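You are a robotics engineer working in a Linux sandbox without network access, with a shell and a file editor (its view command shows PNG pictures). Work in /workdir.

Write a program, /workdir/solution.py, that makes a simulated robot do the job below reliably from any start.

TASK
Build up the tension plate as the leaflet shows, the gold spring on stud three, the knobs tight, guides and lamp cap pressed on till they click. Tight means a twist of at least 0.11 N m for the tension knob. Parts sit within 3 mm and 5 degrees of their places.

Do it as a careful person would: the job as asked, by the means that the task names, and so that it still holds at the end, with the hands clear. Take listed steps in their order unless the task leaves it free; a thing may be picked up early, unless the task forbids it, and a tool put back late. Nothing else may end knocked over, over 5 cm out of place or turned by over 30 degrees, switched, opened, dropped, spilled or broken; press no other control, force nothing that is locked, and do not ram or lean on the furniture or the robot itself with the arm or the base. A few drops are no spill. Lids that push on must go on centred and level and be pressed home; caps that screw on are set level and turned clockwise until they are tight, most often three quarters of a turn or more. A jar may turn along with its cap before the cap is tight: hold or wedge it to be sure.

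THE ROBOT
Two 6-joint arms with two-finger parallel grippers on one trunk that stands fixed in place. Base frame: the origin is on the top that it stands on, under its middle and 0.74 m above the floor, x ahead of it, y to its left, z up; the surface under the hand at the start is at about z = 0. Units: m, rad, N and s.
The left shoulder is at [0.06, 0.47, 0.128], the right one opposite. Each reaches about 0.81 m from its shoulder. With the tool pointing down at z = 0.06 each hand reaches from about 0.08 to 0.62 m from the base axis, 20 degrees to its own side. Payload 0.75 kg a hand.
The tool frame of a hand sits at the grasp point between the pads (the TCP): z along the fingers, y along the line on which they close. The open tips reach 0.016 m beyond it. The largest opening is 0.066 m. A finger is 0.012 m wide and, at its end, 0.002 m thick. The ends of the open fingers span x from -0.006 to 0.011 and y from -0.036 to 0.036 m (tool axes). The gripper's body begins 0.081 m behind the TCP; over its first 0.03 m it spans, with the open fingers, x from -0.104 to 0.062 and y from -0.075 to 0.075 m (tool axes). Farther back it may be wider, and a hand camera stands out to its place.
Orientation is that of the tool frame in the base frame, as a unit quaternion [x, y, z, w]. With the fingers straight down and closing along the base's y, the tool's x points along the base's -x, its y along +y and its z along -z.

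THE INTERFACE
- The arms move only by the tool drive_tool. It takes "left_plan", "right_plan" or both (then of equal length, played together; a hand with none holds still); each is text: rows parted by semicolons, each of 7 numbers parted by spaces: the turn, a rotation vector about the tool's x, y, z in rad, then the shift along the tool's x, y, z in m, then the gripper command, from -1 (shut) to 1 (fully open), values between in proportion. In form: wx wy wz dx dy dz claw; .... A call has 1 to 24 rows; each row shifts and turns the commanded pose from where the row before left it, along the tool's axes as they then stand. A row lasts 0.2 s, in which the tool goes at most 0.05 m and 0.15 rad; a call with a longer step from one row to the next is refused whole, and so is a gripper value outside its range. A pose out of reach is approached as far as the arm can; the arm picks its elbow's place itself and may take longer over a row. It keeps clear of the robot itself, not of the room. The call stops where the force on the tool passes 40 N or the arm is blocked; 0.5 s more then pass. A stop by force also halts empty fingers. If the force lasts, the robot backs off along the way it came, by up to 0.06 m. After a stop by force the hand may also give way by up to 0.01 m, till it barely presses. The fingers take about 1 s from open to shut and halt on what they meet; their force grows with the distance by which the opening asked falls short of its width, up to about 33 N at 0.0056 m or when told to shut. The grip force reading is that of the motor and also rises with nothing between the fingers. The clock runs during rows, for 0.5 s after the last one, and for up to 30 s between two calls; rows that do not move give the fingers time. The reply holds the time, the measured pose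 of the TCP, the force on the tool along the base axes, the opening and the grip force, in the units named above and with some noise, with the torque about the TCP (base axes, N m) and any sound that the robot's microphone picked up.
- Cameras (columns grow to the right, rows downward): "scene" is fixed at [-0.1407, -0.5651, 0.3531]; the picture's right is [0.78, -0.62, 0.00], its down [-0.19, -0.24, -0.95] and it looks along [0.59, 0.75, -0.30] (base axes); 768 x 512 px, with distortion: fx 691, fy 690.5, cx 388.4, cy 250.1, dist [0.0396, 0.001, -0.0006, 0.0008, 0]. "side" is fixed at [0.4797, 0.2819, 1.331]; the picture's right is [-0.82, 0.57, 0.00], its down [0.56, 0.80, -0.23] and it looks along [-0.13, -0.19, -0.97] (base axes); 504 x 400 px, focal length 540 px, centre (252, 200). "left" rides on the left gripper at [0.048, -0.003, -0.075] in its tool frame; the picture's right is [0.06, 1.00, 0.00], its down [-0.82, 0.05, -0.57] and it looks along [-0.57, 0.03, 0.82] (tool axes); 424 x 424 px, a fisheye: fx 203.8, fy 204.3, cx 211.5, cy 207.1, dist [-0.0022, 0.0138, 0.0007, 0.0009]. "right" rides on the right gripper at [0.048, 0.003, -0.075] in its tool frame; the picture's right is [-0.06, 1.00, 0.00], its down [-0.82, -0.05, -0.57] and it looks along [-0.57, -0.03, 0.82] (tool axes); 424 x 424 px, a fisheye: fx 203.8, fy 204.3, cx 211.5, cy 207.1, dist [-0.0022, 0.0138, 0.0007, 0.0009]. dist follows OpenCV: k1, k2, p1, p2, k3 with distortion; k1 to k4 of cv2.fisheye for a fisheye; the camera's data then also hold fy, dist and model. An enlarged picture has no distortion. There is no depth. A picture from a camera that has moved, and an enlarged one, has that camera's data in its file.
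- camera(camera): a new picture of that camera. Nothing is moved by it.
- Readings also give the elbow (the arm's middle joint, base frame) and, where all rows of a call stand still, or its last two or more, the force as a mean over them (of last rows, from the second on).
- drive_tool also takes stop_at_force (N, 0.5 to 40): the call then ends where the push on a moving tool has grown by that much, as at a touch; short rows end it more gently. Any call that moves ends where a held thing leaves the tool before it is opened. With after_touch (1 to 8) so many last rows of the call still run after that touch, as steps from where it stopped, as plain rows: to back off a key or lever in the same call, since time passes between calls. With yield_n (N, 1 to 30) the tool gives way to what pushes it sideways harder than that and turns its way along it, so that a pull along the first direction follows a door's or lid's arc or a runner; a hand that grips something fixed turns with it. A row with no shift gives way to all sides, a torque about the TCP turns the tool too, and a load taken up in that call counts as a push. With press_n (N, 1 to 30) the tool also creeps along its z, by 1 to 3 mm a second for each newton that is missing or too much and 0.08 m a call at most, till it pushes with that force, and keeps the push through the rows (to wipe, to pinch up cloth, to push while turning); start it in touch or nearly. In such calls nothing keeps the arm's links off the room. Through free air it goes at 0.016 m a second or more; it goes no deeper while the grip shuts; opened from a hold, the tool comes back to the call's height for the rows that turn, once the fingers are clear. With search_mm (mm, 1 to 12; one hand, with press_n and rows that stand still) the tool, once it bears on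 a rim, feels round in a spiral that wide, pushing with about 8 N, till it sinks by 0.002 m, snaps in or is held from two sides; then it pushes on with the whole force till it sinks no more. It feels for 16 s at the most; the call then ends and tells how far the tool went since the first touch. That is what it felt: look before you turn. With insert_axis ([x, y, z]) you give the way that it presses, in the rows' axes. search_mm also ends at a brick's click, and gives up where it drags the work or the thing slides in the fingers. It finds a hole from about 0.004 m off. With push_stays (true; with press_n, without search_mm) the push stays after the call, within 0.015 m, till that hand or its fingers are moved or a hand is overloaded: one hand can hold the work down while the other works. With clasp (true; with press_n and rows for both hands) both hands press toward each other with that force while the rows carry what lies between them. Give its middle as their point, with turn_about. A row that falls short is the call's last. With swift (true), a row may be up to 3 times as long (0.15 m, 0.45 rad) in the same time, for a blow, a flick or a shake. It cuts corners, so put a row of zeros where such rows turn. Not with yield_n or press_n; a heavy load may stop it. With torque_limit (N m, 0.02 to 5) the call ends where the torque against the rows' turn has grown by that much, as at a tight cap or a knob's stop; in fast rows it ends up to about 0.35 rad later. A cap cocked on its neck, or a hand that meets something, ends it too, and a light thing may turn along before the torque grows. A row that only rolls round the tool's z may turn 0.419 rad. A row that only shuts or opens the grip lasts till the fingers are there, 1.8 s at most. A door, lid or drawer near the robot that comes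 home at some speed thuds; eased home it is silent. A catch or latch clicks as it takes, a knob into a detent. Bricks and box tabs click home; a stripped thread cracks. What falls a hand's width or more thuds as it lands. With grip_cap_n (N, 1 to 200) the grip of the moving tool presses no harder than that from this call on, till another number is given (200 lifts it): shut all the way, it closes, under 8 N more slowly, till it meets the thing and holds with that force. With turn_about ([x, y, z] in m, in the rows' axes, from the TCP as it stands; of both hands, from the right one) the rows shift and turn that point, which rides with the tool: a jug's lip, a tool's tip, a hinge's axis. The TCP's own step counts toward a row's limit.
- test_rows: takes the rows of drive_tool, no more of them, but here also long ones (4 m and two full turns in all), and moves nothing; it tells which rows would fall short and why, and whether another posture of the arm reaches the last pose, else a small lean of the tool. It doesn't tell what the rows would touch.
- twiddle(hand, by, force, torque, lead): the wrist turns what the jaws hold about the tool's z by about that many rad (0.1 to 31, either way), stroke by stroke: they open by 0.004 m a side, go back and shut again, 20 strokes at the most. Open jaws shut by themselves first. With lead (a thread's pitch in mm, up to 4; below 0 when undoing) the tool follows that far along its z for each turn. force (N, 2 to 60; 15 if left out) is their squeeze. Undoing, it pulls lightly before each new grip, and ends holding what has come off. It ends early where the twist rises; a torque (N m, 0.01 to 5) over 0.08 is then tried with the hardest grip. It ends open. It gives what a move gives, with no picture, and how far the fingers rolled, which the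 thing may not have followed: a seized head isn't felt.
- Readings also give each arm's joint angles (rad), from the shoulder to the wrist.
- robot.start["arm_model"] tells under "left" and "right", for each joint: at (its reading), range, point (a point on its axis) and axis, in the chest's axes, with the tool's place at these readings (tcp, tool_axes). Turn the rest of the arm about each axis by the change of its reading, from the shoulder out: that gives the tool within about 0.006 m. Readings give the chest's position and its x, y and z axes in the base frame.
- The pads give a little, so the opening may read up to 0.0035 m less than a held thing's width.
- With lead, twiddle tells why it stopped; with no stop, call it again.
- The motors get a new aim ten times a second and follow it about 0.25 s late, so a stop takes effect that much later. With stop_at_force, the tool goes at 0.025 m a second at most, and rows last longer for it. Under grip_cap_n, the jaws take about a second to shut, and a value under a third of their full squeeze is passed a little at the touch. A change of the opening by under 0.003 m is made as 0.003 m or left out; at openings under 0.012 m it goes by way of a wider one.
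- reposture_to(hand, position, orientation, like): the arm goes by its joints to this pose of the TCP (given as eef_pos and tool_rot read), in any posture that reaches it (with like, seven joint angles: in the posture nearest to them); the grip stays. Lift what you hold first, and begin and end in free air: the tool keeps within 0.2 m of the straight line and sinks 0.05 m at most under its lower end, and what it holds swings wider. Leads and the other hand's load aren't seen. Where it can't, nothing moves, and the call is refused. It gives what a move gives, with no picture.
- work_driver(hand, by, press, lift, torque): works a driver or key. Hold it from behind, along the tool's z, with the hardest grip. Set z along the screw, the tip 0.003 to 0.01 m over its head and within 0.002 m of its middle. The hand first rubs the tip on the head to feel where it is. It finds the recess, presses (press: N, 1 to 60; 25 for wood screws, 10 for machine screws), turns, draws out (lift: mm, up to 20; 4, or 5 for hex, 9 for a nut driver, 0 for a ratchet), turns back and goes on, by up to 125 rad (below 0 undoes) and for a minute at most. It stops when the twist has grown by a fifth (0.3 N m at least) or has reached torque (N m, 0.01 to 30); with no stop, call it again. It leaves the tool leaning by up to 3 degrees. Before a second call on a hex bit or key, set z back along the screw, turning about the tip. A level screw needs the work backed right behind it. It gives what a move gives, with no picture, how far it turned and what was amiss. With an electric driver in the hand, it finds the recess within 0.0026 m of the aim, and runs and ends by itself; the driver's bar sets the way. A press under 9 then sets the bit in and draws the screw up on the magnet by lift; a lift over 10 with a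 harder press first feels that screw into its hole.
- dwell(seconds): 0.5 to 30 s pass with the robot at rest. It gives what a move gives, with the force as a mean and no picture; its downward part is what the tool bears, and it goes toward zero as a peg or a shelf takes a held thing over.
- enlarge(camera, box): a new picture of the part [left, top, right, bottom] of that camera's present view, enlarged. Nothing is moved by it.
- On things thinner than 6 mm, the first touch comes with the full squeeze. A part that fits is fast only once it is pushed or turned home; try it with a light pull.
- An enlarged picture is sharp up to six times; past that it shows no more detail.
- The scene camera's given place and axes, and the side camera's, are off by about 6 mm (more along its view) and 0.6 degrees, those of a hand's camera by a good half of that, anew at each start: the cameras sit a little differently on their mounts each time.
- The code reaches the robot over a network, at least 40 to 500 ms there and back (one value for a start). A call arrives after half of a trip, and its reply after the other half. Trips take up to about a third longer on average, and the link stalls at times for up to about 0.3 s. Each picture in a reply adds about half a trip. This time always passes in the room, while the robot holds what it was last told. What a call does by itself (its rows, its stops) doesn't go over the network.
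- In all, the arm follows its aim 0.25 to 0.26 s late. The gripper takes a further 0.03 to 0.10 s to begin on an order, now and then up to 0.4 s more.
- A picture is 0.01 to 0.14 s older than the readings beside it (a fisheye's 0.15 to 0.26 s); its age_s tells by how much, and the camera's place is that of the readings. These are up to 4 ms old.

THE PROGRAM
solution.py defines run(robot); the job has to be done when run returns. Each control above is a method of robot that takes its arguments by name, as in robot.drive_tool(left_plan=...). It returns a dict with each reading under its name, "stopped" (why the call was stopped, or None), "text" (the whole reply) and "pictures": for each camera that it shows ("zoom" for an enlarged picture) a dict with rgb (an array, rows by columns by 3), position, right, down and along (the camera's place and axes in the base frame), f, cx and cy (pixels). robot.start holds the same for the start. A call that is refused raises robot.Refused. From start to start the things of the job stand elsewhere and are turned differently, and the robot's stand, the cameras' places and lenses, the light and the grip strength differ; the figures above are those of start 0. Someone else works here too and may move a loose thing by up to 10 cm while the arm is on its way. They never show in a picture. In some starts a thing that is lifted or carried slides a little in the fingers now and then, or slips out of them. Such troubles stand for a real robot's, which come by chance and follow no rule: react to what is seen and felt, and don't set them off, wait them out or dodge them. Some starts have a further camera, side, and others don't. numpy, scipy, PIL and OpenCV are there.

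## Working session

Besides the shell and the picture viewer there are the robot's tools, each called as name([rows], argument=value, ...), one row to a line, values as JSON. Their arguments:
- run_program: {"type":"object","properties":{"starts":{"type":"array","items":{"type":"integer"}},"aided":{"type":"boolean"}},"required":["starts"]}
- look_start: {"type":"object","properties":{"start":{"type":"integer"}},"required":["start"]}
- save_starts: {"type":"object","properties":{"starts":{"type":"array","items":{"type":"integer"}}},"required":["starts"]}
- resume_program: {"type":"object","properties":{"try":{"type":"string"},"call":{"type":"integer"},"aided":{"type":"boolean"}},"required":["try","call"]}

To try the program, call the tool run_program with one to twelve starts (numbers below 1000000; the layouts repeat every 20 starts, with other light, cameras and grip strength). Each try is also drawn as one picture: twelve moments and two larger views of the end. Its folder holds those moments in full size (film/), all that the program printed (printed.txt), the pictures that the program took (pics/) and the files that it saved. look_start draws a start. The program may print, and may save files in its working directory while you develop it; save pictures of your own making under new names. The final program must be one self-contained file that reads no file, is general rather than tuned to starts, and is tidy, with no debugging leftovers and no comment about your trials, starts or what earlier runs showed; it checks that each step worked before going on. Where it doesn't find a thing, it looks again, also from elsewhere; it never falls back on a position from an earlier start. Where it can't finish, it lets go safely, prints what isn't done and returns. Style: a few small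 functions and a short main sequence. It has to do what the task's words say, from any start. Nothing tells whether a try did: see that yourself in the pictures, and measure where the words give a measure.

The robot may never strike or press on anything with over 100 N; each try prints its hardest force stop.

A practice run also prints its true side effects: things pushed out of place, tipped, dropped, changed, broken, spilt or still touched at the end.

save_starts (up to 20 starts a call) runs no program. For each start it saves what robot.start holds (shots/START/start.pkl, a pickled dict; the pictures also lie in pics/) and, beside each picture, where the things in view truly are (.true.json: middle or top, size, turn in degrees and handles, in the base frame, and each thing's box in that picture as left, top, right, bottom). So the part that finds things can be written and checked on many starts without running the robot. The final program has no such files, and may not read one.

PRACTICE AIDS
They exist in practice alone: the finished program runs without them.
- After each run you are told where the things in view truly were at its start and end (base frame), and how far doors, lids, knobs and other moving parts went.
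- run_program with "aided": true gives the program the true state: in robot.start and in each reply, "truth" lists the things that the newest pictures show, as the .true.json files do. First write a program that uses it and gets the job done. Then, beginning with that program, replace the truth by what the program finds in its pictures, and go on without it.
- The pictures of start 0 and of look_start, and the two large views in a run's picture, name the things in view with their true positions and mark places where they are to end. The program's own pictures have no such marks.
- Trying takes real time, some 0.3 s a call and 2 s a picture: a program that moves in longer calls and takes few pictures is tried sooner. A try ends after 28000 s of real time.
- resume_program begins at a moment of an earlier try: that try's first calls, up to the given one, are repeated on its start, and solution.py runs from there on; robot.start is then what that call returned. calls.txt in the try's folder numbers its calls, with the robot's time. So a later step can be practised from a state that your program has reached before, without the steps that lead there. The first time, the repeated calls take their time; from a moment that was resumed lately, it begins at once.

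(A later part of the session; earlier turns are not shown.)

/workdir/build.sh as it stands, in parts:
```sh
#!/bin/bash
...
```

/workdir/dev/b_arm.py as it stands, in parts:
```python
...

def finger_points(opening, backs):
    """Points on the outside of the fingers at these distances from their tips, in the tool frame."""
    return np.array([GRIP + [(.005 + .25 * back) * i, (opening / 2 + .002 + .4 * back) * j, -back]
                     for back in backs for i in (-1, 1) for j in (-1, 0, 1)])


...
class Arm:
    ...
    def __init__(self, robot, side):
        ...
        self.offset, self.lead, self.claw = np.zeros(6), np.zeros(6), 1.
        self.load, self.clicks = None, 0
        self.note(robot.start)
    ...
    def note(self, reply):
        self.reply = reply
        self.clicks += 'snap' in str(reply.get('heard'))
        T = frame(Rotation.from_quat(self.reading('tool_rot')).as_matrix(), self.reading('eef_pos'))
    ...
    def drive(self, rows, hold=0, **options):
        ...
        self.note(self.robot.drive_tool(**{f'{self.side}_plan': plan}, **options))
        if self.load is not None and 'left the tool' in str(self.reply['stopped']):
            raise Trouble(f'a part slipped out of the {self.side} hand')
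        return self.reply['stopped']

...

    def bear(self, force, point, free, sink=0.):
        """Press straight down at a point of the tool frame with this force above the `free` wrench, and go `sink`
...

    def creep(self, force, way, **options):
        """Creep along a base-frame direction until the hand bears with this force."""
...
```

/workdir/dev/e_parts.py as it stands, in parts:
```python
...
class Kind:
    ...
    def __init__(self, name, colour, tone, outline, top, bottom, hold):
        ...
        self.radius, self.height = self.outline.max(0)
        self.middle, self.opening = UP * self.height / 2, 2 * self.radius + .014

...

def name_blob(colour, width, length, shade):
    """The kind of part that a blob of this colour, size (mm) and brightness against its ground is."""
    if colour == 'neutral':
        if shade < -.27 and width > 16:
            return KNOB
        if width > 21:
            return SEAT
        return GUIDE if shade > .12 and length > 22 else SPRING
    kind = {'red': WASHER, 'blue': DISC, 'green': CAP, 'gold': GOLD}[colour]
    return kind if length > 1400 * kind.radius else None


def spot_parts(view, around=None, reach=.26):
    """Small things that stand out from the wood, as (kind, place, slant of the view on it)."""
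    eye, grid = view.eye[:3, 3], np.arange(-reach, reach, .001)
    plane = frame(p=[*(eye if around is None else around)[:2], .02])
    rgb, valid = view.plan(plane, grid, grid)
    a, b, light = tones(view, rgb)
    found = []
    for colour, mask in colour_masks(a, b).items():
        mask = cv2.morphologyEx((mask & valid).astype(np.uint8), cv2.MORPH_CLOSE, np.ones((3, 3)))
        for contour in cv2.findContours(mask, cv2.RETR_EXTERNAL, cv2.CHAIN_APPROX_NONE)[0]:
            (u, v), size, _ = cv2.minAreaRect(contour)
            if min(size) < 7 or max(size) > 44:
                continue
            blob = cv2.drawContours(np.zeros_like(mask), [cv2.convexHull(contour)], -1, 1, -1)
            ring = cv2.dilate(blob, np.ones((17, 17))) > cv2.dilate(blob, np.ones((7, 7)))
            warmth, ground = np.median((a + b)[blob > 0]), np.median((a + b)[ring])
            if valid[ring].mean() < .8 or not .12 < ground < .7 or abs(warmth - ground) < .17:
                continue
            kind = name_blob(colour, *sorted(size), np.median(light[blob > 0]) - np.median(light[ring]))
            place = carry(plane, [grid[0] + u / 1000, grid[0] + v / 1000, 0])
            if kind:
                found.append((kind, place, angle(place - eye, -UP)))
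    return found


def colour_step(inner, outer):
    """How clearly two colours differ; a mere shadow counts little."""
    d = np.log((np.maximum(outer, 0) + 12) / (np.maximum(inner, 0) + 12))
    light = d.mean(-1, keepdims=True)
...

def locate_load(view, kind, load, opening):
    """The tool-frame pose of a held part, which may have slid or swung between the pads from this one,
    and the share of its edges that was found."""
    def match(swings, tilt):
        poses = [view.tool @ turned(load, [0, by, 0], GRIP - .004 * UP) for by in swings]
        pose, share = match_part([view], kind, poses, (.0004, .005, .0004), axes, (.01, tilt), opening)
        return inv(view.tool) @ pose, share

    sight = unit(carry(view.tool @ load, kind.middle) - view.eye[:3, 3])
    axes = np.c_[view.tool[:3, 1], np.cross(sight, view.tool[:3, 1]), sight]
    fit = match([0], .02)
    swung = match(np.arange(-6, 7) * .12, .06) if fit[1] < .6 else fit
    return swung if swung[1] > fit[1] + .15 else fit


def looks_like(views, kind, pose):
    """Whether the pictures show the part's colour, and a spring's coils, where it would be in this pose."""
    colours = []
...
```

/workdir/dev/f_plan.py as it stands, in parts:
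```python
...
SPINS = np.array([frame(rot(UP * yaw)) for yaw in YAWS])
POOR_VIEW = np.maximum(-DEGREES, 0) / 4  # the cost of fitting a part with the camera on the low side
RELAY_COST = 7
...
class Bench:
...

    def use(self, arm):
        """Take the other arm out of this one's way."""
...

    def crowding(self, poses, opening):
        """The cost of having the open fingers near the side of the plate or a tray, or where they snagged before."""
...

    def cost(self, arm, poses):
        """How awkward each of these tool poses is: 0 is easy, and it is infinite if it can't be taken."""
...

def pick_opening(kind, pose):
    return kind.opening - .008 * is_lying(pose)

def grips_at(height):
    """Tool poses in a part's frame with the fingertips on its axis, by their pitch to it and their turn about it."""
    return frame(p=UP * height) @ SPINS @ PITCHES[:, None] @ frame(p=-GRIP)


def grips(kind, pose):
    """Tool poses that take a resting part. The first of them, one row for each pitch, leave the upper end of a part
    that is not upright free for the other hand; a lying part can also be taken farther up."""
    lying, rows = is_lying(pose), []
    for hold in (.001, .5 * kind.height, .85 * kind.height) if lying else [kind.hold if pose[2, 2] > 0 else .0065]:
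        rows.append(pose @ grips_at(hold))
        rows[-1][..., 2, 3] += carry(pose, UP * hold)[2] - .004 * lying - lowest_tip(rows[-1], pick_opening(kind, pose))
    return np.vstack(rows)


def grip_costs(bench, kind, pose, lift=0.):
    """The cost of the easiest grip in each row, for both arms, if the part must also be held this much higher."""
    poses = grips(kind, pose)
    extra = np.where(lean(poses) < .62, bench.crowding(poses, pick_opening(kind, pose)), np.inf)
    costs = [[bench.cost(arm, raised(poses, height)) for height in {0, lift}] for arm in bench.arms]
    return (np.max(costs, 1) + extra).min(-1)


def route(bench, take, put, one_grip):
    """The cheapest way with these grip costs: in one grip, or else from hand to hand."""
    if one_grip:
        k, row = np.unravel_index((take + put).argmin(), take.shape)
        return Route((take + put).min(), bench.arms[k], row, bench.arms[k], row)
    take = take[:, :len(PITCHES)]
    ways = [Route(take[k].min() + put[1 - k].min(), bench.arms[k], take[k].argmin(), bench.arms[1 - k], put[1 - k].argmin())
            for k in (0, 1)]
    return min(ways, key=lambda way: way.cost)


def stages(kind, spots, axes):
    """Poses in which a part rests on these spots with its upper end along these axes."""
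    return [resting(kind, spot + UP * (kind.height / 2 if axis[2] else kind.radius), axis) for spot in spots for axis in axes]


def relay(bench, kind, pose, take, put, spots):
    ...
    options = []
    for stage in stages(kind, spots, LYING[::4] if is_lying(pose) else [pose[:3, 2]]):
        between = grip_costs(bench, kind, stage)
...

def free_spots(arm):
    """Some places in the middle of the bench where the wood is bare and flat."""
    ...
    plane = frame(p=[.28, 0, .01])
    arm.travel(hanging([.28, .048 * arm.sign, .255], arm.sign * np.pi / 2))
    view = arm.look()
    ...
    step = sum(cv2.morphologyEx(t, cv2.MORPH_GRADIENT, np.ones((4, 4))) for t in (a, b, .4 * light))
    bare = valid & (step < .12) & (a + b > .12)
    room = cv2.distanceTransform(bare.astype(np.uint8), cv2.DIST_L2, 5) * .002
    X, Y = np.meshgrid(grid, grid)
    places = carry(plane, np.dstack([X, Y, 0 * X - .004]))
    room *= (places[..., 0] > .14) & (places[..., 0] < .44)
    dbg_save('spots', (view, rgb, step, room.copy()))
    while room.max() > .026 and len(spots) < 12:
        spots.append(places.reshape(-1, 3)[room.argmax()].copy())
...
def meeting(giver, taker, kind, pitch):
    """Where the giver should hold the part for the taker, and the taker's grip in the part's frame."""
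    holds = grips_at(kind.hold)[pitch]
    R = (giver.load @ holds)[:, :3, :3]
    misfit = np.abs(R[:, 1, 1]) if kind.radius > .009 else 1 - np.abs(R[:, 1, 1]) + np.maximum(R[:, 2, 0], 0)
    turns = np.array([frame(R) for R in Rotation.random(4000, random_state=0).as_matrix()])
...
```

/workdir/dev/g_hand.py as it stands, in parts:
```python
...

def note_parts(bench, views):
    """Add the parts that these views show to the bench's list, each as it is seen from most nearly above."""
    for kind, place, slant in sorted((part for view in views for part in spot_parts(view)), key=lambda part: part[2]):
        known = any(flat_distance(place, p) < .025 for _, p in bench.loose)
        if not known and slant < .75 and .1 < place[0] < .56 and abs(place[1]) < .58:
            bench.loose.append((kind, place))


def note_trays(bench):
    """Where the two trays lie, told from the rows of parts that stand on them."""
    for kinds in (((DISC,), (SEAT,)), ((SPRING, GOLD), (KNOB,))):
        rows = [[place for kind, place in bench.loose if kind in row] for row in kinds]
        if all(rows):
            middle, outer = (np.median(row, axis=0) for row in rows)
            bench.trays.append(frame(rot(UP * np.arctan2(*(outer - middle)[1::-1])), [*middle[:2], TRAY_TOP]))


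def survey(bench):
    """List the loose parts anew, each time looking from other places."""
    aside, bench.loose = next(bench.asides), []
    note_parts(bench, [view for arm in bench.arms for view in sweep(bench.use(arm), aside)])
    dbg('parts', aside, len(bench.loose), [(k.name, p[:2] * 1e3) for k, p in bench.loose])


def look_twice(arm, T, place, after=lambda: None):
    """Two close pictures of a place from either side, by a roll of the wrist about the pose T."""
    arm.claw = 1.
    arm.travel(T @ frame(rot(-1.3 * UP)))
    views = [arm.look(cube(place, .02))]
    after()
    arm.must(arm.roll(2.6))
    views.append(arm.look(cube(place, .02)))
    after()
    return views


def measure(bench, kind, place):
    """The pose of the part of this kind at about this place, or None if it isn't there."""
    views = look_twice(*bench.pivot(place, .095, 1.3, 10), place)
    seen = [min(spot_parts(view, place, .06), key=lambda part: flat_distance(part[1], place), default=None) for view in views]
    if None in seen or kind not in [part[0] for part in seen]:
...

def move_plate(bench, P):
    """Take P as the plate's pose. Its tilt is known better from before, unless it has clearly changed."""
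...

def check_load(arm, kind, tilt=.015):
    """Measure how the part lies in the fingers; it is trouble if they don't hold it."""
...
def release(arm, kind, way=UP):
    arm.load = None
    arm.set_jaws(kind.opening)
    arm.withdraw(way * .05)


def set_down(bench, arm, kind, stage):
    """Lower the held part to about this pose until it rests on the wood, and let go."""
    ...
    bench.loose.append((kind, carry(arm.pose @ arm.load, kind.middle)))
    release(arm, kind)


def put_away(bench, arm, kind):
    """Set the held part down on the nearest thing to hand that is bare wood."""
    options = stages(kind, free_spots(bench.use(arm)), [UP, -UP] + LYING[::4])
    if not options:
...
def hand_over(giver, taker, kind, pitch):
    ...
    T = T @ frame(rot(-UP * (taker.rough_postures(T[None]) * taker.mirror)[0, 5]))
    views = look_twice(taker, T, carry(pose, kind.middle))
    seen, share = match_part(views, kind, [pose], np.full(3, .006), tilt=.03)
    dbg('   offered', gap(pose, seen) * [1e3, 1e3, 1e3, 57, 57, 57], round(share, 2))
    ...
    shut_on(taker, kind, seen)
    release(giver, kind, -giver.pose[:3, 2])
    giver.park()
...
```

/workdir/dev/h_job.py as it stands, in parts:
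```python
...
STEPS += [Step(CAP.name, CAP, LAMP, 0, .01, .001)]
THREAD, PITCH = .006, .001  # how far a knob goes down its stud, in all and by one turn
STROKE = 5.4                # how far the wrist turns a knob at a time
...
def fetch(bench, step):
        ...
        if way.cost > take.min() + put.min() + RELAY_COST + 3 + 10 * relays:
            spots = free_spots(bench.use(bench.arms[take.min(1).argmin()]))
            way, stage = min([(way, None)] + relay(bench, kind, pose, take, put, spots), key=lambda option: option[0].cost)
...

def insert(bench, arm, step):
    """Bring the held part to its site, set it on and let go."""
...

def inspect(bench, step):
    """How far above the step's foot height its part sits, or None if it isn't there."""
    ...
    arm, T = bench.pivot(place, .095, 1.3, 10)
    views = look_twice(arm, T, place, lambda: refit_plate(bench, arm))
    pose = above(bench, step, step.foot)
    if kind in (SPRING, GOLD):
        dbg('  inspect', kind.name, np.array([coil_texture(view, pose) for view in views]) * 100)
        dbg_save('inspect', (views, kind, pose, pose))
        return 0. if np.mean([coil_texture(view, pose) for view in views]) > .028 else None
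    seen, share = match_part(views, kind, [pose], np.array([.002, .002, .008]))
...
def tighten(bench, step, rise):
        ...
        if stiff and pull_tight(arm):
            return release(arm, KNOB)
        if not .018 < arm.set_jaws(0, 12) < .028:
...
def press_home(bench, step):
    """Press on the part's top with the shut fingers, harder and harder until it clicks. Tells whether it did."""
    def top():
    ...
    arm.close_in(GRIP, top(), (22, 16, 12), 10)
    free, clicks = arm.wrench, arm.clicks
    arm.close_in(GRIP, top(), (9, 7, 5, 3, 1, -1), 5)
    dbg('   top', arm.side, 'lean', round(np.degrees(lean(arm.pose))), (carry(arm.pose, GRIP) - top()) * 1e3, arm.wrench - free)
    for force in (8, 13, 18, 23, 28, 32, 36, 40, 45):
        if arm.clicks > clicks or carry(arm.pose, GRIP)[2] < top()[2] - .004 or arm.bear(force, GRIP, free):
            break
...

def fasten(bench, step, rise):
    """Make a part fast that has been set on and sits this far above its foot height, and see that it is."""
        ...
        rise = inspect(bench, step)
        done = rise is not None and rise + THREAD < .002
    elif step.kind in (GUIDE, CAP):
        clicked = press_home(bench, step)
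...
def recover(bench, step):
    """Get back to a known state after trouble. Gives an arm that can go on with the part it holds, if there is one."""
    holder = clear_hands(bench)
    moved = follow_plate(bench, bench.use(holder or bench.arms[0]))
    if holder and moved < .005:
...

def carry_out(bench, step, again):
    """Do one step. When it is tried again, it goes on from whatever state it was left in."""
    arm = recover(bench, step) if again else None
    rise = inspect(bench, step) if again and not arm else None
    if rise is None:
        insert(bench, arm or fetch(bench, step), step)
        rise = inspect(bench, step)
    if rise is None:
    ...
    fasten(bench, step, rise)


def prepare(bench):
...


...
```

View /workdir/tmp/o.png

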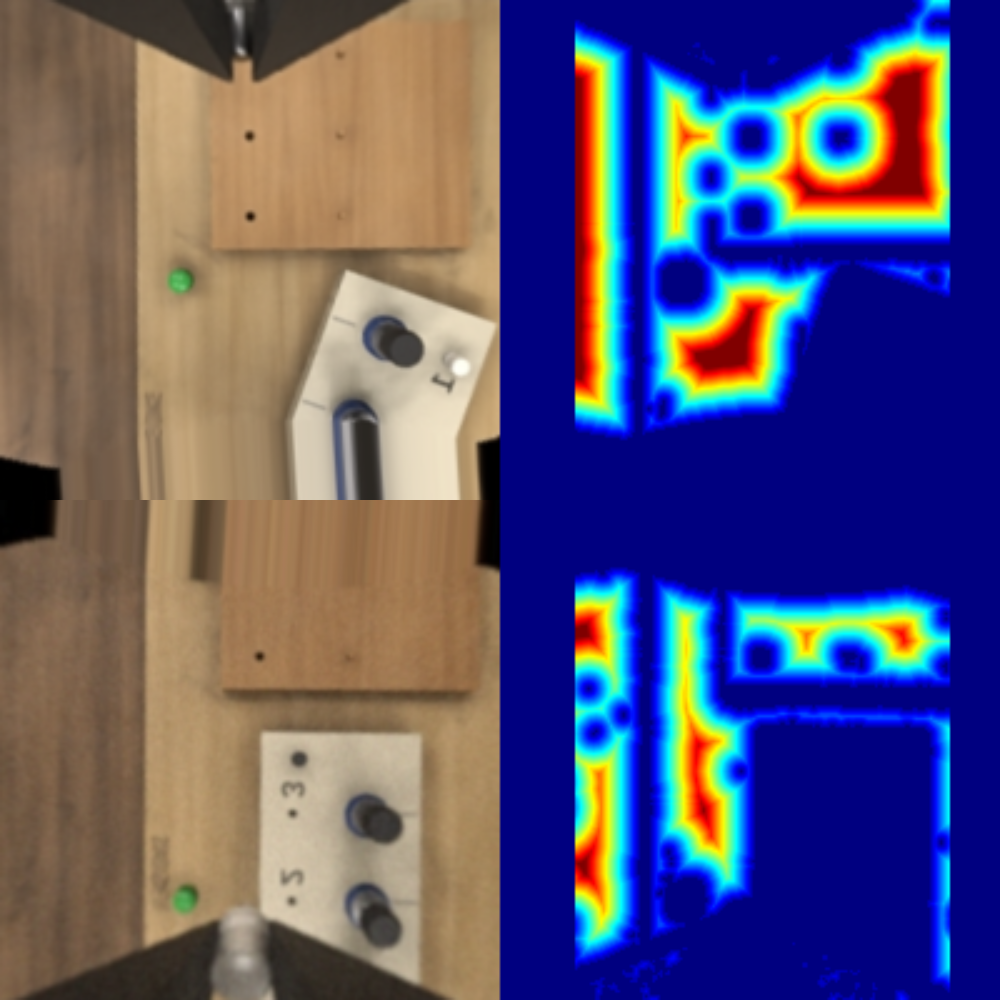

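```bash
cd /workdir && cp -r dev tmp/dev_bak5 && cat > tmp/e1.py <<'E'
exec(open('/workdir/tmp/ed.py').read())
# ---- b_arm
sub('b_arm.py','''def finger_points(opening, backs):
    """Points on the outside of the fingers at these distances from their tips, in the tool frame."""
    return np.array([GRIP + [(.005 + .25 * back) * i, (opening / 2 + .002 + .4 * back) * j, -back]
                     for back in backs for i in (-1, 1) for j in (-1, 0, 1)])
''','''def finger_points(opening, backs):
    """Points on the fingers at these distances from their tips, in the tool frame."""
    return np.array([GRIP + [(.005 + .25 * back) * i, (opening / 2 + thickness) * j, -back]
                     for back in backs for thickness in (0, .002 + .4 * back) for i in (-1, 0, 1) for j in (-1, 1)])
''')
sub('b_arm.py',"self.load, self.clicks = None, 0","self.load, self.clicked = None, False")
sub('b_arm.py',"self.clicks += 'snap' in str(reply.get('heard'))","self.clicked |= 'snap' in str(reply.get('heard'))")
sub('b_arm.py',"""in str(self.reply['stopped']):
            raise""","""in str(self.reply['stopped']):
            self.load = None
            raise""")
between('b_arm.py','    def bear(','    def creep(','''    def bear(self, force, point, free):
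        """Press straight down at a point of the tool frame with this force above the `free` wrench. This is
        commanded by the joint torques that it takes, since a plain command downward would also push sideways."""
        T, J = self.fk(self.read, True)
        wanted = free + force * np.r_[UP, np.cross(T[:3, :3] @ point, UP)]
        turn = J.T @ (self.wrench - wanted) / STIFFNESS
        self.lead = np.zeros(6)
        return self.drive([np.roll(gap(T, self.fk(self.read + turn)), 3) / 3] * 3, hold=3)

''')
# ---- e_parts
between('e_parts.py','def name_blob(','def colour_step(','''def name_blob(colour, width, length, shade):
    """The kind of part that a blob of this colour, size (mm) and brightness against its ground is likely to be."""
    if colour == 'neutral':
        if shade < -.27 and width > 16:
            return KNOB
        if width > 21:
            return SEAT
        return GUIDE if shade > .12 and length > 22 else SPRING
    kind = {'red': WASHER, 'blue': DISC, 'green': CAP, 'gold': GOLD}[colour]
    return kind if length > 1400 * kind.radius else None


def blobs(mask):
    """Middle, size and area of each patch as large as a part in a mask of 1 mm pixels. Two that touch are parted."""
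    mask = cv2.morphologyEx(mask.astype(np.uint8), cv2.MORPH_CLOSE, np.ones((3, 3)))
    for contour in cv2.findContours(mask, cv2.RETR_EXTERNAL, cv2.CHAIN_APPROX_NONE)[0]:
        points = contour[:, 0]
        along = (points - points.mean(0)) @ np.linalg.svd(points - points.mean(0), full_matrices=False)[2][0]
        for half in (points[along < 0], points[along >= 0]) if 44 < np.ptp(along) < 72 else [points]:
            middle, size, _ = cv2.minAreaRect(half)
            if min(size) >= 7 and max(size) <= 44:
                yield middle, sorted(size), cv2.fillConvexPoly(np.zeros_like(mask), cv2.convexHull(half), 1)


def spot_parts(view, plate, fixtures):
    """Small things that stand out from the wood or the plate, as (kind, place, slant of the view on it)."""
    def cover(points):
        rays = carry(plate, points) - eye
        pixels = (rays[:, :2] / rays[:, 2:] * (level - eye[2]) - grid[0]) * 1000
        return cv2.fillConvexPoly(np.zeros(valid.shape, np.uint8), cv2.convexHull(pixels.round().astype(np.int32)), 1) > 0

    eye, grid, level = view.eye[:3, 3], np.arange(-.26, .26, .001), .02
    rgb, valid = view.plan(frame(p=[*eye[:2], level]), grid, grid)
    a, b, light = tones(view, rgb)
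    face, slab = cover(cube(0, np.r_[PLATE_HALF - .003, 0])), cover(cube(-.012 * UP, np.r_[PLATE_HALF + .002, .012]))
    built = np.any([cover(np.vstack([site + UP * h + (r + .003) * np.array(LYING) for h in (0, top)])) for site, r, top in fixtures], 0)
    masks, found = colour_masks(a, b), []
    masks['neutral'] &= ~slab | odd_on_plate(a + b, light, face & valid & ~built)
    for colour, mask in masks.items():
        for middle, size, blob in blobs(mask & valid & ~built):
            ring = cv2.dilate(blob, np.ones((17, 17))) > cv2.dilate(blob, np.ones((7, 7)))
            on_plate, wood = face[blob > 0].mean() > .5, ring & ~slab
            if not on_plate:
                ground = np.median((a + b)[wood]) if wood.any() else 0
                if valid[ring].mean() < .8 or not .12 < ground < .7 or abs(np.median((a + b)[blob > 0]) - ground) < .17:
                    continue
            kind = name_blob(colour, *size, np.median(light[blob > 0]) - np.median(light[ring]) + .45 * on_plate)
            ray = np.r_[grid[0] + np.array(middle) / 1000, level - eye[2]]
            height = PLATE_TOP + .006 if on_plate else .013 if kind in (GUIDE, CAP) else .028
            if kind:
                found.append((kind, eye + ray * (height - eye[2]) / ray[2], angle(ray, -UP)))
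    return found


def odd_on_plate(warmth, light, face):
    """Where the plate's face is cooler or darker than itself, its thin printed marks aside."""
    if face.sum() < 1000:
        return np.zeros_like(face)
    odd = (cv2.blur(warmth, (3, 3)) < np.median(warmth[face]) - .04) | (light < np.median(light[face]) - .6)
    return cv2.morphologyEx((odd & face).astype(np.uint8), cv2.MORPH_OPEN, np.ones((5, 5))) > 0


''')
between('e_parts.py','def locate_load(','def looks_like(','''def locate_load(view, kind, load, opening):
    """The tool-frame pose of a held part, which may have slid from this one, or swung between the pads if it is wide,
    and the share of its edges that was found."""
    def match(swings, tilt):
        poses = [view.tool @ turned(load, [0, by, 0], GRIP - .004 * UP) for by in swings]
        pose, share = match_part([view], kind, poses, (.0004, .005, .0004), axes, (.01, tilt), opening if wide else 1.)
        return inv(view.tool) @ pose, share

    sight = unit(carry(view.tool @ load, kind.middle) - view.eye[:3, 3])
    axes = np.c_[view.tool[:3, 1], np.cross(sight, view.tool[:3, 1]), sight]
    wide = kind.wide and abs(load[1, 2]) < .7
    fit = match([0], .02)
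    swung = match(np.arange(-6, 7) * .12, .06) if wide and fit[1] < .6 else fit
    return swung if swung[1] > fit[1] + .15 else fit


''')
sub('e_parts.py',"self.middle, self.opening = UP * self.height / 2, 2 * self.radius + .014","self.middle, self.wide = UP * self.height / 2, self.radius > .009")
E
python3 tmp/e1.py && grep -n "\.opening" dev/[a-h]_*.py | cut -c1-170
```

```text
dev/f_plan.py:99:    return kind.opening - .008 * is_lying(pose)
dev/g_hand.py:172:    arm.set_jaws(kind.opening)
dev/g_hand.py:212:        seen = approach(taker, kind, seen, seen @ hold, (seen @ hold)[:3, 2], kind.opening)
dev/h_job.py:68:    fingers = lowest_tip(arm.pose, step.kind.opening) - carry(arm.pose, foot)[2]
dev/h_job.py:160:    arm.claw = KNOB.opening / .033 - 1
dev/h_job.py:175:        arm.set_jaws(KNOB.opening)
```

```bash
cd /workdir && cat > tmp/e2.py <<'E'
exec(open('/workdir/tmp/ed.py').read())
sub('e_parts.py',"self.middle, self.wide = UP * self.height / 2, self.radius > .009","self.middle, self.opening, self.wide = UP * self.height / 2, 2 * self.radius + .014, self.radius > .009")
# ---- f_plan
between('f_plan.py','POOR_VIEW =','    def use(','''ENDWISE = np.array([frame(rot([side * np.pi / 2, 0, 0])) for side in (-1, 1)])
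POOR_VIEW = np.maximum(-DEGREES, 0) / 4  # the cost of fitting a part with the camera on the low side
RELAY_COST = 7
TRAY_HALF, TRAY_TOP = np.array([.1, .086]), .018
HAND_POINTS = np.vstack([BODY, finger_points(.028, (.012, .026, .04, .055, .07))])
Route = namedtuple('Route', 'cost picker grip fitter pitch')


class Bench:
    """The arms and what is known of the things around them."""

    def __init__(self, robot):
        self.arms = [Arm(robot, 'left'), Arm(robot, 'right')]
        self.plate = None
        self.trays = []  # poses of the boards that the parts come on
        self.pegs = []   # places of the pegs on these boards
        self.loose = []  # (kind, place) of the parts still to be fitted
        self.snags = []  # places of the fingertips where something unseen stood in their way
        self.done = []   # the steps that are finished
        self.asides = cycle((0, .05, -.05))

''')
between('f_plan.py','    def crowding(','    def cost(','''    def fixtures(self):
        """What the plate bears, as (site, radius, height)."""
        bare = [(site, .003, STUD_HEIGHT) for site in STUDS] + [(LAMP, .0065, .01)]
        return bare + [(step.site, step.kind.radius, step.foot + step.kind.height) for step in self.done]

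    def posts(self):
        """All small things that may stand in the way of the fingertips, as rows of x, y, radius and top."""
        posts = [(*carry(self.plate, site)[:2], radius, PLATE_TOP + top) for site, radius, top in self.fixtures()]
        posts += [(*p[:2], kind.radius + .002, p[2] + max(kind.height / 2, .007)) for kind, p in self.loose]
        return np.array(posts + [(*p[:2], .006, .03) for p in self.pegs] + [(*p[:2], .004, p[2]) for p in self.snags])

    def crowding(self, poses, opening):
        """The cost of having the open fingers near a post or near the side of the plate or a tray."""
        points, tips = finger_points(opening, np.arange(0, .03, .004)), carry(poses, GRIP[None])[:, 0]
        cost, P = np.zeros(len(poses)), carry(poses, points)
        for x, y, radius, top in self.posts():
            if .005 < flat_distance(tips, [x, y, 0]).min() < .07:
                room = np.maximum(np.hypot(P[..., 0] - x, P[..., 1] - y) - radius, P[..., 2] - top).min(1)
                cost += np.maximum(.004 - room, 0) ** 2 / .001 ** 2
        for slab, half in [(self.plate, PLATE_HALF)] + [(tray, TRAY_HALF) for tray in self.trays]:
            S = carry(inv(slab), P)
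            beside = (np.abs(S[..., :2].mean(1)) > half).any(1) & (S[..., 2].min(1) < 0)
            room = np.maximum((np.abs(S[..., :2]) - half).max(-1), S[..., 2]).min(1)
            cost += beside * np.maximum(.005 - room, 0) ** 2 / .001 ** 2
        return cost

''')
between('f_plan.py','def pick_opening(','def route(','''def grips_at(height):
    """Tool poses in a part's frame with the fingertips on its axis, by their pitch to it and their turn about it."""
    return frame(p=UP * height) @ SPINS @ PITCHES[:, None] @ frame(p=-GRIP)


def grips(kind, pose):
    """Blocks of tool poses that take a resting part, each with its opening. The first block has a row for each pitch
    and leaves the upper end of a part that is not upright free for the other hand. A lying part can also be taken
    farther up, or by its ends."""
    def block(poses, hold, opening, depth):
        poses = pose @ poses
        poses[..., 2, 3] += carry(pose, UP * hold)[2] - depth - lowest_tip(poses, opening)
        return poses, opening

    if not is_lying(pose):
        hold = kind.hold if pose[2, 2] > 0 else .0065
        return [block(grips_at(hold), hold, 2 * kind.radius + .01, 0)]
    by_its_foot = grips_at(.0015)
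    by_its_foot[..., 2, 3] -= .0095 * np.cos(np.radians(DEGREES))[:, None]
    across = [(by_its_foot, .0015)] + [(grips_at(share * kind.height), share * kind.height) for share in (.5, .85)]
    by_its_ends = frame(p=kind.middle) @ SPINS @ ENDWISE[:, None] @ frame(p=-GRIP)
    return [block(*grip, 2 * kind.radius + .006, .004) for grip in across] + [block(by_its_ends, kind.height / 2, kind.height + .007, .004)]


def grip_costs(bench, kind, pose, lift=0.):
    """The cost of the easiest grip in each row, for both arms, if the part must also be held this much higher."""
    rows = []
    for poses, opening in grips(kind, pose):
        costs = np.max([[bench.cost(arm, raised(poses, height)) for height in {0, lift}] for arm in bench.arms], 1)
        costs[:, lean(poses) > .62] = np.inf
        some = costs.min(0) < np.inf
        if some.any():
            costs[:, some] += bench.crowding(poses[some], opening)
        rows.append(costs.min(-1))
    return np.hstack(rows)


''')
sub('f_plan.py',"LYING[::4] if is_lying(pose) else [pose[:3, 2]]","LYING[::4] if is_lying(pose) else [UP * np.sign(pose[2, 2])]")
sub('f_plan.py',"def free_spots(arm):","def free_spots(bench, arm):")
sub('f_plan.py',"    arm.travel(hanging([.28, .048","    bench.use(arm).travel(hanging([.28, .048")
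between('f_plan.py',"    bare = valid &","    dbg_save('spots'","""    X, Y = np.meshgrid(grid, grid)
    places = carry(plane, np.dstack([X, Y, 0 * X - .004]))
    bare = valid & (step < .12) & (a + b > .12) & np.all([flat_distance(places, post[:3]) > post[2] for post in bench.posts()], 0)
    room = cv2.distanceTransform(bare.astype(np.uint8), cv2.DIST_L2, 5) * .002 * ((places[..., 0] > .14) & (places[..., 0] < .44))
""")
sub('f_plan.py',"holds = grips_at(kind.hold)[pitch]","holds = grips_at(kind.hold if kind.wide else max(kind.hold, .0125))[pitch]")
sub('f_plan.py',"if kind.radius > .009 else","if kind.wide else")

# ---- g_hand
between('g_hand.py','def note_parts(','def move_plate(','''def note_parts(bench, views):
    """List the parts that these views show, each as it is seen from most nearly above."""
    bench.loose, spotted = [], [part for view in views for part in spot_parts(view, bench.plate, bench.fixtures())]
    for kind, place, slant in sorted(spotted, key=lambda part: part[2]):
        known = any(k.colour == kind.colour and flat_distance(place, p) < .012 + .02 * slant for k, p in bench.loose)
        if not known and slant < .75 and 0 < place[0] < .6 and abs(place[1]) < .6:
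            bench.loose.append((kind, place))
    dbg_save('survey', (views, bench.plate, bench.fixtures(), bench.trays))
    dbg('parts', len(bench.loose), ' '.join(f'{k.name.split()[k is not GOLD]}:{p[0] * 1e3:.0f},{p[1] * 1e3:.0f}' for k, p in bench.loose))


def note_trays(bench):
    """Where the two trays and their pegs are, told from the rows of parts that stand on them."""
    bench.pegs = [place for kind, place in bench.loose if kind not in (GUIDE, CAP)]
    for kinds in (((DISC,), (SEAT,)), (SPRINGS, (KNOB,))):
        rows = [[place for kind, place in bench.loose if kind in row] for row in kinds]
        if all(rows):
            middle, outer = (np.median(row, axis=0) for row in rows)
            bench.trays.append(frame(rot(UP * np.arctan2(*(outer - middle)[1::-1])), [*middle[:2], TRAY_TOP]))


def survey(bench):
    """List the loose parts anew, each time looking from other places."""
    aside = next(bench.asides)
    note_parts(bench, [view for arm in bench.arms for view in sweep(bench.use(arm), aside)])


def look_round(arm, T, place, count=2, after=lambda: None):
    """Close pictures of a place from several sides, by rolls of the wrist about the pose T."""
    arm.claw, views = 1., []
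    arm.travel(T @ frame(rot(-1.3 * UP)))
    for k in range(count):
        if k:
            arm.must(arm.roll(2.6 / (count - 1)))
        views.append(arm.look(cube(place, .022)))
        after()
    return views


def measure(bench, kind, place):
    """The pose of a loose part of this kind at about this place, or None if there is none."""
    try:
        arm, T = bench.pivot(place, .095, 1.3, 10)
    except Trouble:
        return None
    views = look_round(arm, T, place, 3)
    pose, share = locate_part(views, kind, place)
    fitted = pose[2, 2] > .99 and any(step.kind is kind and flat_distance(carry(bench.plate, step.site), pose[:3, 3]) < .007 for step in STEPS)
    dbg('measured', kind.name, 'spot', place * 1e3, 'middle', carry(pose, kind.middle) * 1e3, 'axis', pose[:3, 2], round(share, 2))
    dbg_save('measure', (views, kind, place, pose))
    return pose if share > .35 and not fitted and looks_like(views, kind, pose) else None


def find(bench, kind, near):
    """The pose of a loose part of this kind. If none is where it was seen, the bench is searched again,
    and then anything of its colour is looked at closely."""
    def order(part):
        snagged = any(flat_distance(part[1], snag) < .03 for snag in bench.snags)
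        return flat_distance(part[1], near) + snagged + 2 * (part[0] is not kind)

    for search in range(3):
        if search:
            survey(bench)
        for part in sorted((part for part in bench.loose if part[0] is kind or search and part[0].colour == kind.colour), key=order):
            pose = measure(bench, kind, part[1])
            if pose is not None or part[0] is kind:
                bench.loose = [other for other in bench.loose if other is not part]
            if pose is not None:
                bench.loose = [(k, p) for k, p in bench.loose if k.colour != kind.colour or flat_distance(p, carry(pose, kind.middle)) > .016]
                return pose
    raise Trouble(f'no {kind.name} was found')


''')
between('g_hand.py','def check_load(','def set_down(','''def holds(arm, kind):
    return .002 < arm.reading('opening') < max(2 * kind.radius, kind.height) + .003


def check_load(arm, kind):
    """Measure how the part lies in the fingers, if the picture shows that clearly; it is trouble if it is gone."""
    view = arm.look(cube(carry(arm.pose @ arm.load, kind.middle), .018))
    load, share = locate_load(view, kind, arm.load, arm.reading('opening'))
    dbg('   load', kind.name, load[:3, 3] * 1e3, 'change', gap(arm.load, load) * [1e3, 1e3, 1e3, 57, 57, 57], round(share, 2), arm.reading('opening'))
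    dbg_save('load', (view, kind, view.tool @ arm.load, view.tool @ load))
    if not holds(arm, kind):
        raise Trouble(f'the {kind.name} is not held')
    if share > .25:
        arm.load = load


def approach(arm, kind, pose, T, way, opening):
    """Come along `way` to the tool pose T, corrected by a last look at the part.
    Gives the part's pose, or None if the fingers meet something on the way."""
    arm.claw = opening / .033 - 1
    arm.travel(frame(p=-.03 * way) @ T)
    view = arm.look(cube(carry(pose, kind.middle), .02))
    by, share = track_part(view, kind, pose)
    dbg('  grasp', arm.side, 'lean', round(np.degrees(lean(T))), 'stretch', round(np.linalg.norm(arm.wrist(T)), 3), 'moved', by * 1e3, round(share, 2))
    dbg_save('grasp', (view, kind, pose, frame(p=by) @ pose))
    if share < .2:
        raise Trouble(f'the {kind.name} is no longer where it was')
    goal = carry(T, GRIP) + by
    for _ in range(2):
        met = arm.close_in(GRIP, goal, (18, 11, 6, 2, 0, 0), 12, way)
        dbg('   at', (carry(arm.pose, GRIP) - goal) * 1e3, met and 'STOP')
        if not met or (goal - carry(arm.pose, GRIP)) @ way < .0028:
            return frame(p=by) @ pose
    return None


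def shut_on(arm, kind, pose):
    """Shut the fingers on a part, which the pads centre and square up."""
    arm.set_jaws(0, 20 if kind is WASHER else 200)
    if not holds(arm, kind):
        raise Trouble(f'the fingers missed the {kind.name}')
    load = inv(arm.pose) @ pose
    endwise = abs(load[1, 2]) > .7
    axis = unit(load[:3, 2] * ([0, 1, 0] if endwise else [1, kind.height < kind.radius, 1]))
    across = unit(np.cross(UP if endwise else [0, 1, 0], axis))
    R = np.c_[across, np.cross(axis, across), axis]
    arm.load = frame(R, carry(load, kind.middle) * [1, 0, 1] - R @ kind.middle)


def pick(bench, arm, kind, pose, row):
    """Take up a resting part with one of the grips in this row."""
    options, opening = [(poses, opening) for block, opening in grips(kind, pose) for poses in block][row]
    T = bench.easiest(bench.use(arm), options, bench.crowding(options, opening))
    seen = approach(arm, kind, pose, T, -UP, opening)
    if seen is None:
        bench.snags += list(carry(arm.pose, GRIP + np.outer([-1, 1], [0, opening / 2 + .002, 0])))
        raise Trouble(f'something stands in the way of the fingers beside the {kind.name}')
    shut_on(arm, kind, seen)
    arm.withdraw(UP * .05)
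    check_load(arm, kind)


def release(arm, way=UP):
    arm.load = None
    arm.set_jaws(arm.reading('opening') + .016)
    arm.withdraw(way * .05)


''')
sub('g_hand.py',"    release(arm, kind)\n","    release(arm)\n")
sub('g_hand.py',"free_spots(bench.use(arm))","free_spots(bench, arm)")
sub('g_hand.py',"views = look_twice(taker","views = look_round(taker")
sub('g_hand.py',"match_part(views, kind, [pose], np.full(3, .006), tilt=.03)","match_part(*outlined(views, kind, carry(pose, kind.middle)), [pose], np.full(3, .006), tilt=(.03, .03))")
sub('g_hand.py',"release(giver, kind, -giver.pose[:3, 2])","release(giver, -giver.pose[:3, 2])")

# ---- h_job
sub('h_job.py',"free_spots(bench.use(bench.arms[take.min(1).argmin()]))","free_spots(bench, bench.arms[take.min(1).argmin()])")
between('h_job.py','def insert(','def inspect(','''def press(arm, point, free, floor):
    """Bear down at a point of the tool frame, harder and harder, until there is a click or the fingertips reach this height."""
    for force in (8, 13, 18, 23, 28, 32, 36, 40, 45):
        if arm.clicked or carry(arm.pose, GRIP)[2] < floor or arm.bear(force, point, free):
            break
        dbg('   press', force, carry(arm.pose, point) * 1e3, arm.wrench - free, extra(arm))
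    arm.bear(0, point, free)


def insert(bench, arm, step):
    """Bring the held part to its site, set it on, push it home if it is a push fit, and let go."""
    def options(height):
        return above(bench, step, height) @ SPINS @ inv(arm.load)

    over = options(step.gate + .016)
    cost = bench.cost(arm, options(step.foot)) + bench.cost(arm, over)
    spin = (cost + 8 * np.maximum(.8 - rim_in_view(arm, bench.plate, over), 0)).argmin()
    if cost[spin] == np.inf:
        raise Trouble(f'the {step.kind.name} can not be brought to its place')
    dbg('  insert', arm.side, 'cost', round(cost[spin], 1), 'stretch', round(np.linalg.norm(arm.wrist(over[spin])), 3), 'lean', round(np.degrees(lean(over[spin]))))
    bench.use(arm).travel(options(.06)[spin])
    refit_plate(bench, arm)
    for attempt in range(3):
        if step.gate < .03 or attempt:
            arm.move(options(step.gate + .018)[spin])
            refit_plate(bench, arm)
        check_load(arm, step.kind)
        free = arm.wrench
        if lower(bench, arm, step):
            if step.kind in PUSH_FITS:
                press(arm, arm.load[:3, 3], free, PLATE_TOP + step.floor)
            elif arm.wrench[2] - free[2] > 4:
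                arm.bear(0, arm.load[:3, 3], free)
            return release(arm)
        arm.withdraw(UP * .02)
    raise Trouble(f'the {step.kind.name} would not go on')


''')
sub('h_job.py',"views = look_twice(arm, T, place, lambda","views = look_round(arm, T, place, 2, lambda")
sub('h_job.py',"if kind in (SPRING, GOLD):","if kind in SPRINGS:")
sub('h_job.py',"return 0. if np.mean([coil_texture(view, pose) for view in views]) > .028 else None","return 0. if shows_coils(views, pose) else None")
sub('h_job.py',"return release(arm, KNOB)","return release(arm)")
sub('h_job.py',"THREAD, PITCH =","PUSH_FITS = (GUIDE, CAP)\nTHREAD, PITCH =")
sub('h_job.py',"harder and harder until it clicks. Tells whether it did.\"\"\"","until it clicks.\"\"\"")
sub('h_job.py',"free, clicks = arm.wrench, arm.clicks","free, arm.clicked = arm.wrench, False")
between('h_job.py',"    for force in (8, 13, 18, 23, 28, 32, 36, 40, 45):\n        if arm.clicks","def fasten(","""    press(arm, GRIP, free, top()[2] - .004)
    arm.withdraw(UP * .05)


def pressed_home(bench, rise):
    return rise is not None and rise < (.0025 if any(arm.clicked for arm in bench.arms) else .0007)


""")
between('h_job.py',"    elif step.kind in (GUIDE, CAP):","    else:\n        done = rise","""    elif step.kind in PUSH_FITS:
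        if not (any(arm.clicked for arm in bench.arms) and pressed_home(bench, rise)):
            press_home(bench, step)
            rise = inspect(bench, step)
        done = pressed_home(bench, rise)
""")
sub('h_job.py',"""            arm.load = None
            arm.set_jaws(min(arm.reading('opening') + .014, .066))
""","""            arm.load = None
            if arm.claw == -1 and arm.reading('opening') > .002:
                arm.set_jaws(arm.reading('opening') + .01)
""")
sub('h_job.py',"""    holder = clear_hands(bench)
    moved =""","""    holder = clear_hands(bench)
    moved =""")
between('h_job.py',"def carry_out(","def prepare(",'''def carry_out(bench, step, again):
    """Do one step. When it is tried again, it goes on from whatever state it was left in."""
    arm = recover(bench, step) if again else None
    rise = inspect(bench, step) if again and not arm else None
    if rise is None:
        if again and not arm:
            survey(bench)
        for hand in bench.arms:
            hand.clicked = False
        insert(bench, arm or fetch(bench, step), step)
        rise = inspect(bench, step)
    if rise is None:
        raise Trouble(f'the {step.kind.name} is not in its place')
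    fasten(bench, step, rise)
    bench.done.append(step)


''')
sub('h_job.py',"    dbg_save('sweep', views)\n","")
between('h_job.py',"    dbg('parts', len(bench.loose)","def wind_up(","\n\n")
E
python3 tmp/e2.py && ./build.sh && sed -n '/^def prepare/,$p' dev/h_job.py
```

```text
def prepare(bench):
    """Find the plate and the parts, and calibrate both arms on the plate."""
    views, aside = [], next(bench.asides)
    for arm in bench.arms:
        arm.offset, arm.mount = np.zeros(6), arm.given_mount
        arm.park()
    for arm in bench.arms[::-1]:
        views += sweep(bench.use(arm), aside)
        if arm.mount is arm.given_mount:
            raise Trouble('the fingertips could not be seen')
    calibration = Calibration(bench.arms, find_plate(bench, views))
    for arm in bench.arms:
        calibration.extend(bench.use(arm))
    bench.plate = calibration.plate
    note_parts(bench, views)
    note_trays(bench)
    dbg('plate', bench.plate[:3, 3] * 1e3, 'heading', round(np.degrees(heading(bench.plate)), 1), 'tilt', bench.plate[:2, 2] * 57, 'misfit', np.square(calibration.misses(calibration.x)).sum(1).round())


def wind_up(bench, kind):
    """Put down a part that is still held and take both hands out of the way."""
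    holder = clear_hands(bench)
    if holder:
        put_away(bench, holder, kind)
        holder.park()


def persist(robot, name, tries, action):
    """Try an action until it goes through without trouble; it is told whether it is being tried again."""
    for attempt in range(tries):
        try:
            action(attempt > 0)
            return True
        except (Trouble, robot.Refused) as trouble:
            print(f'{name}: {trouble}')
            dbg('TROUBLE', name, trouble)
    return False


def run(robot):
    robot = dbg_start(robot)
    bench, steps = Bench(robot), list(STEPS)
    if persist(robot, 'looking round', 3, lambda again: prepare(bench)):
        while steps and persist(robot, steps[0].name, 8, lambda again: carry_out(bench, steps[0], again)):
            print('done:', steps.pop(0).name)
            dbg_step(bench, steps)
    persist(robot, 'clearing the hands', 3, lambda again: wind_up(bench, steps and steps[0].kind))
    for step in steps:
        print('NOT DONE:', step.name)
    dbg_step(bench, steps)
```

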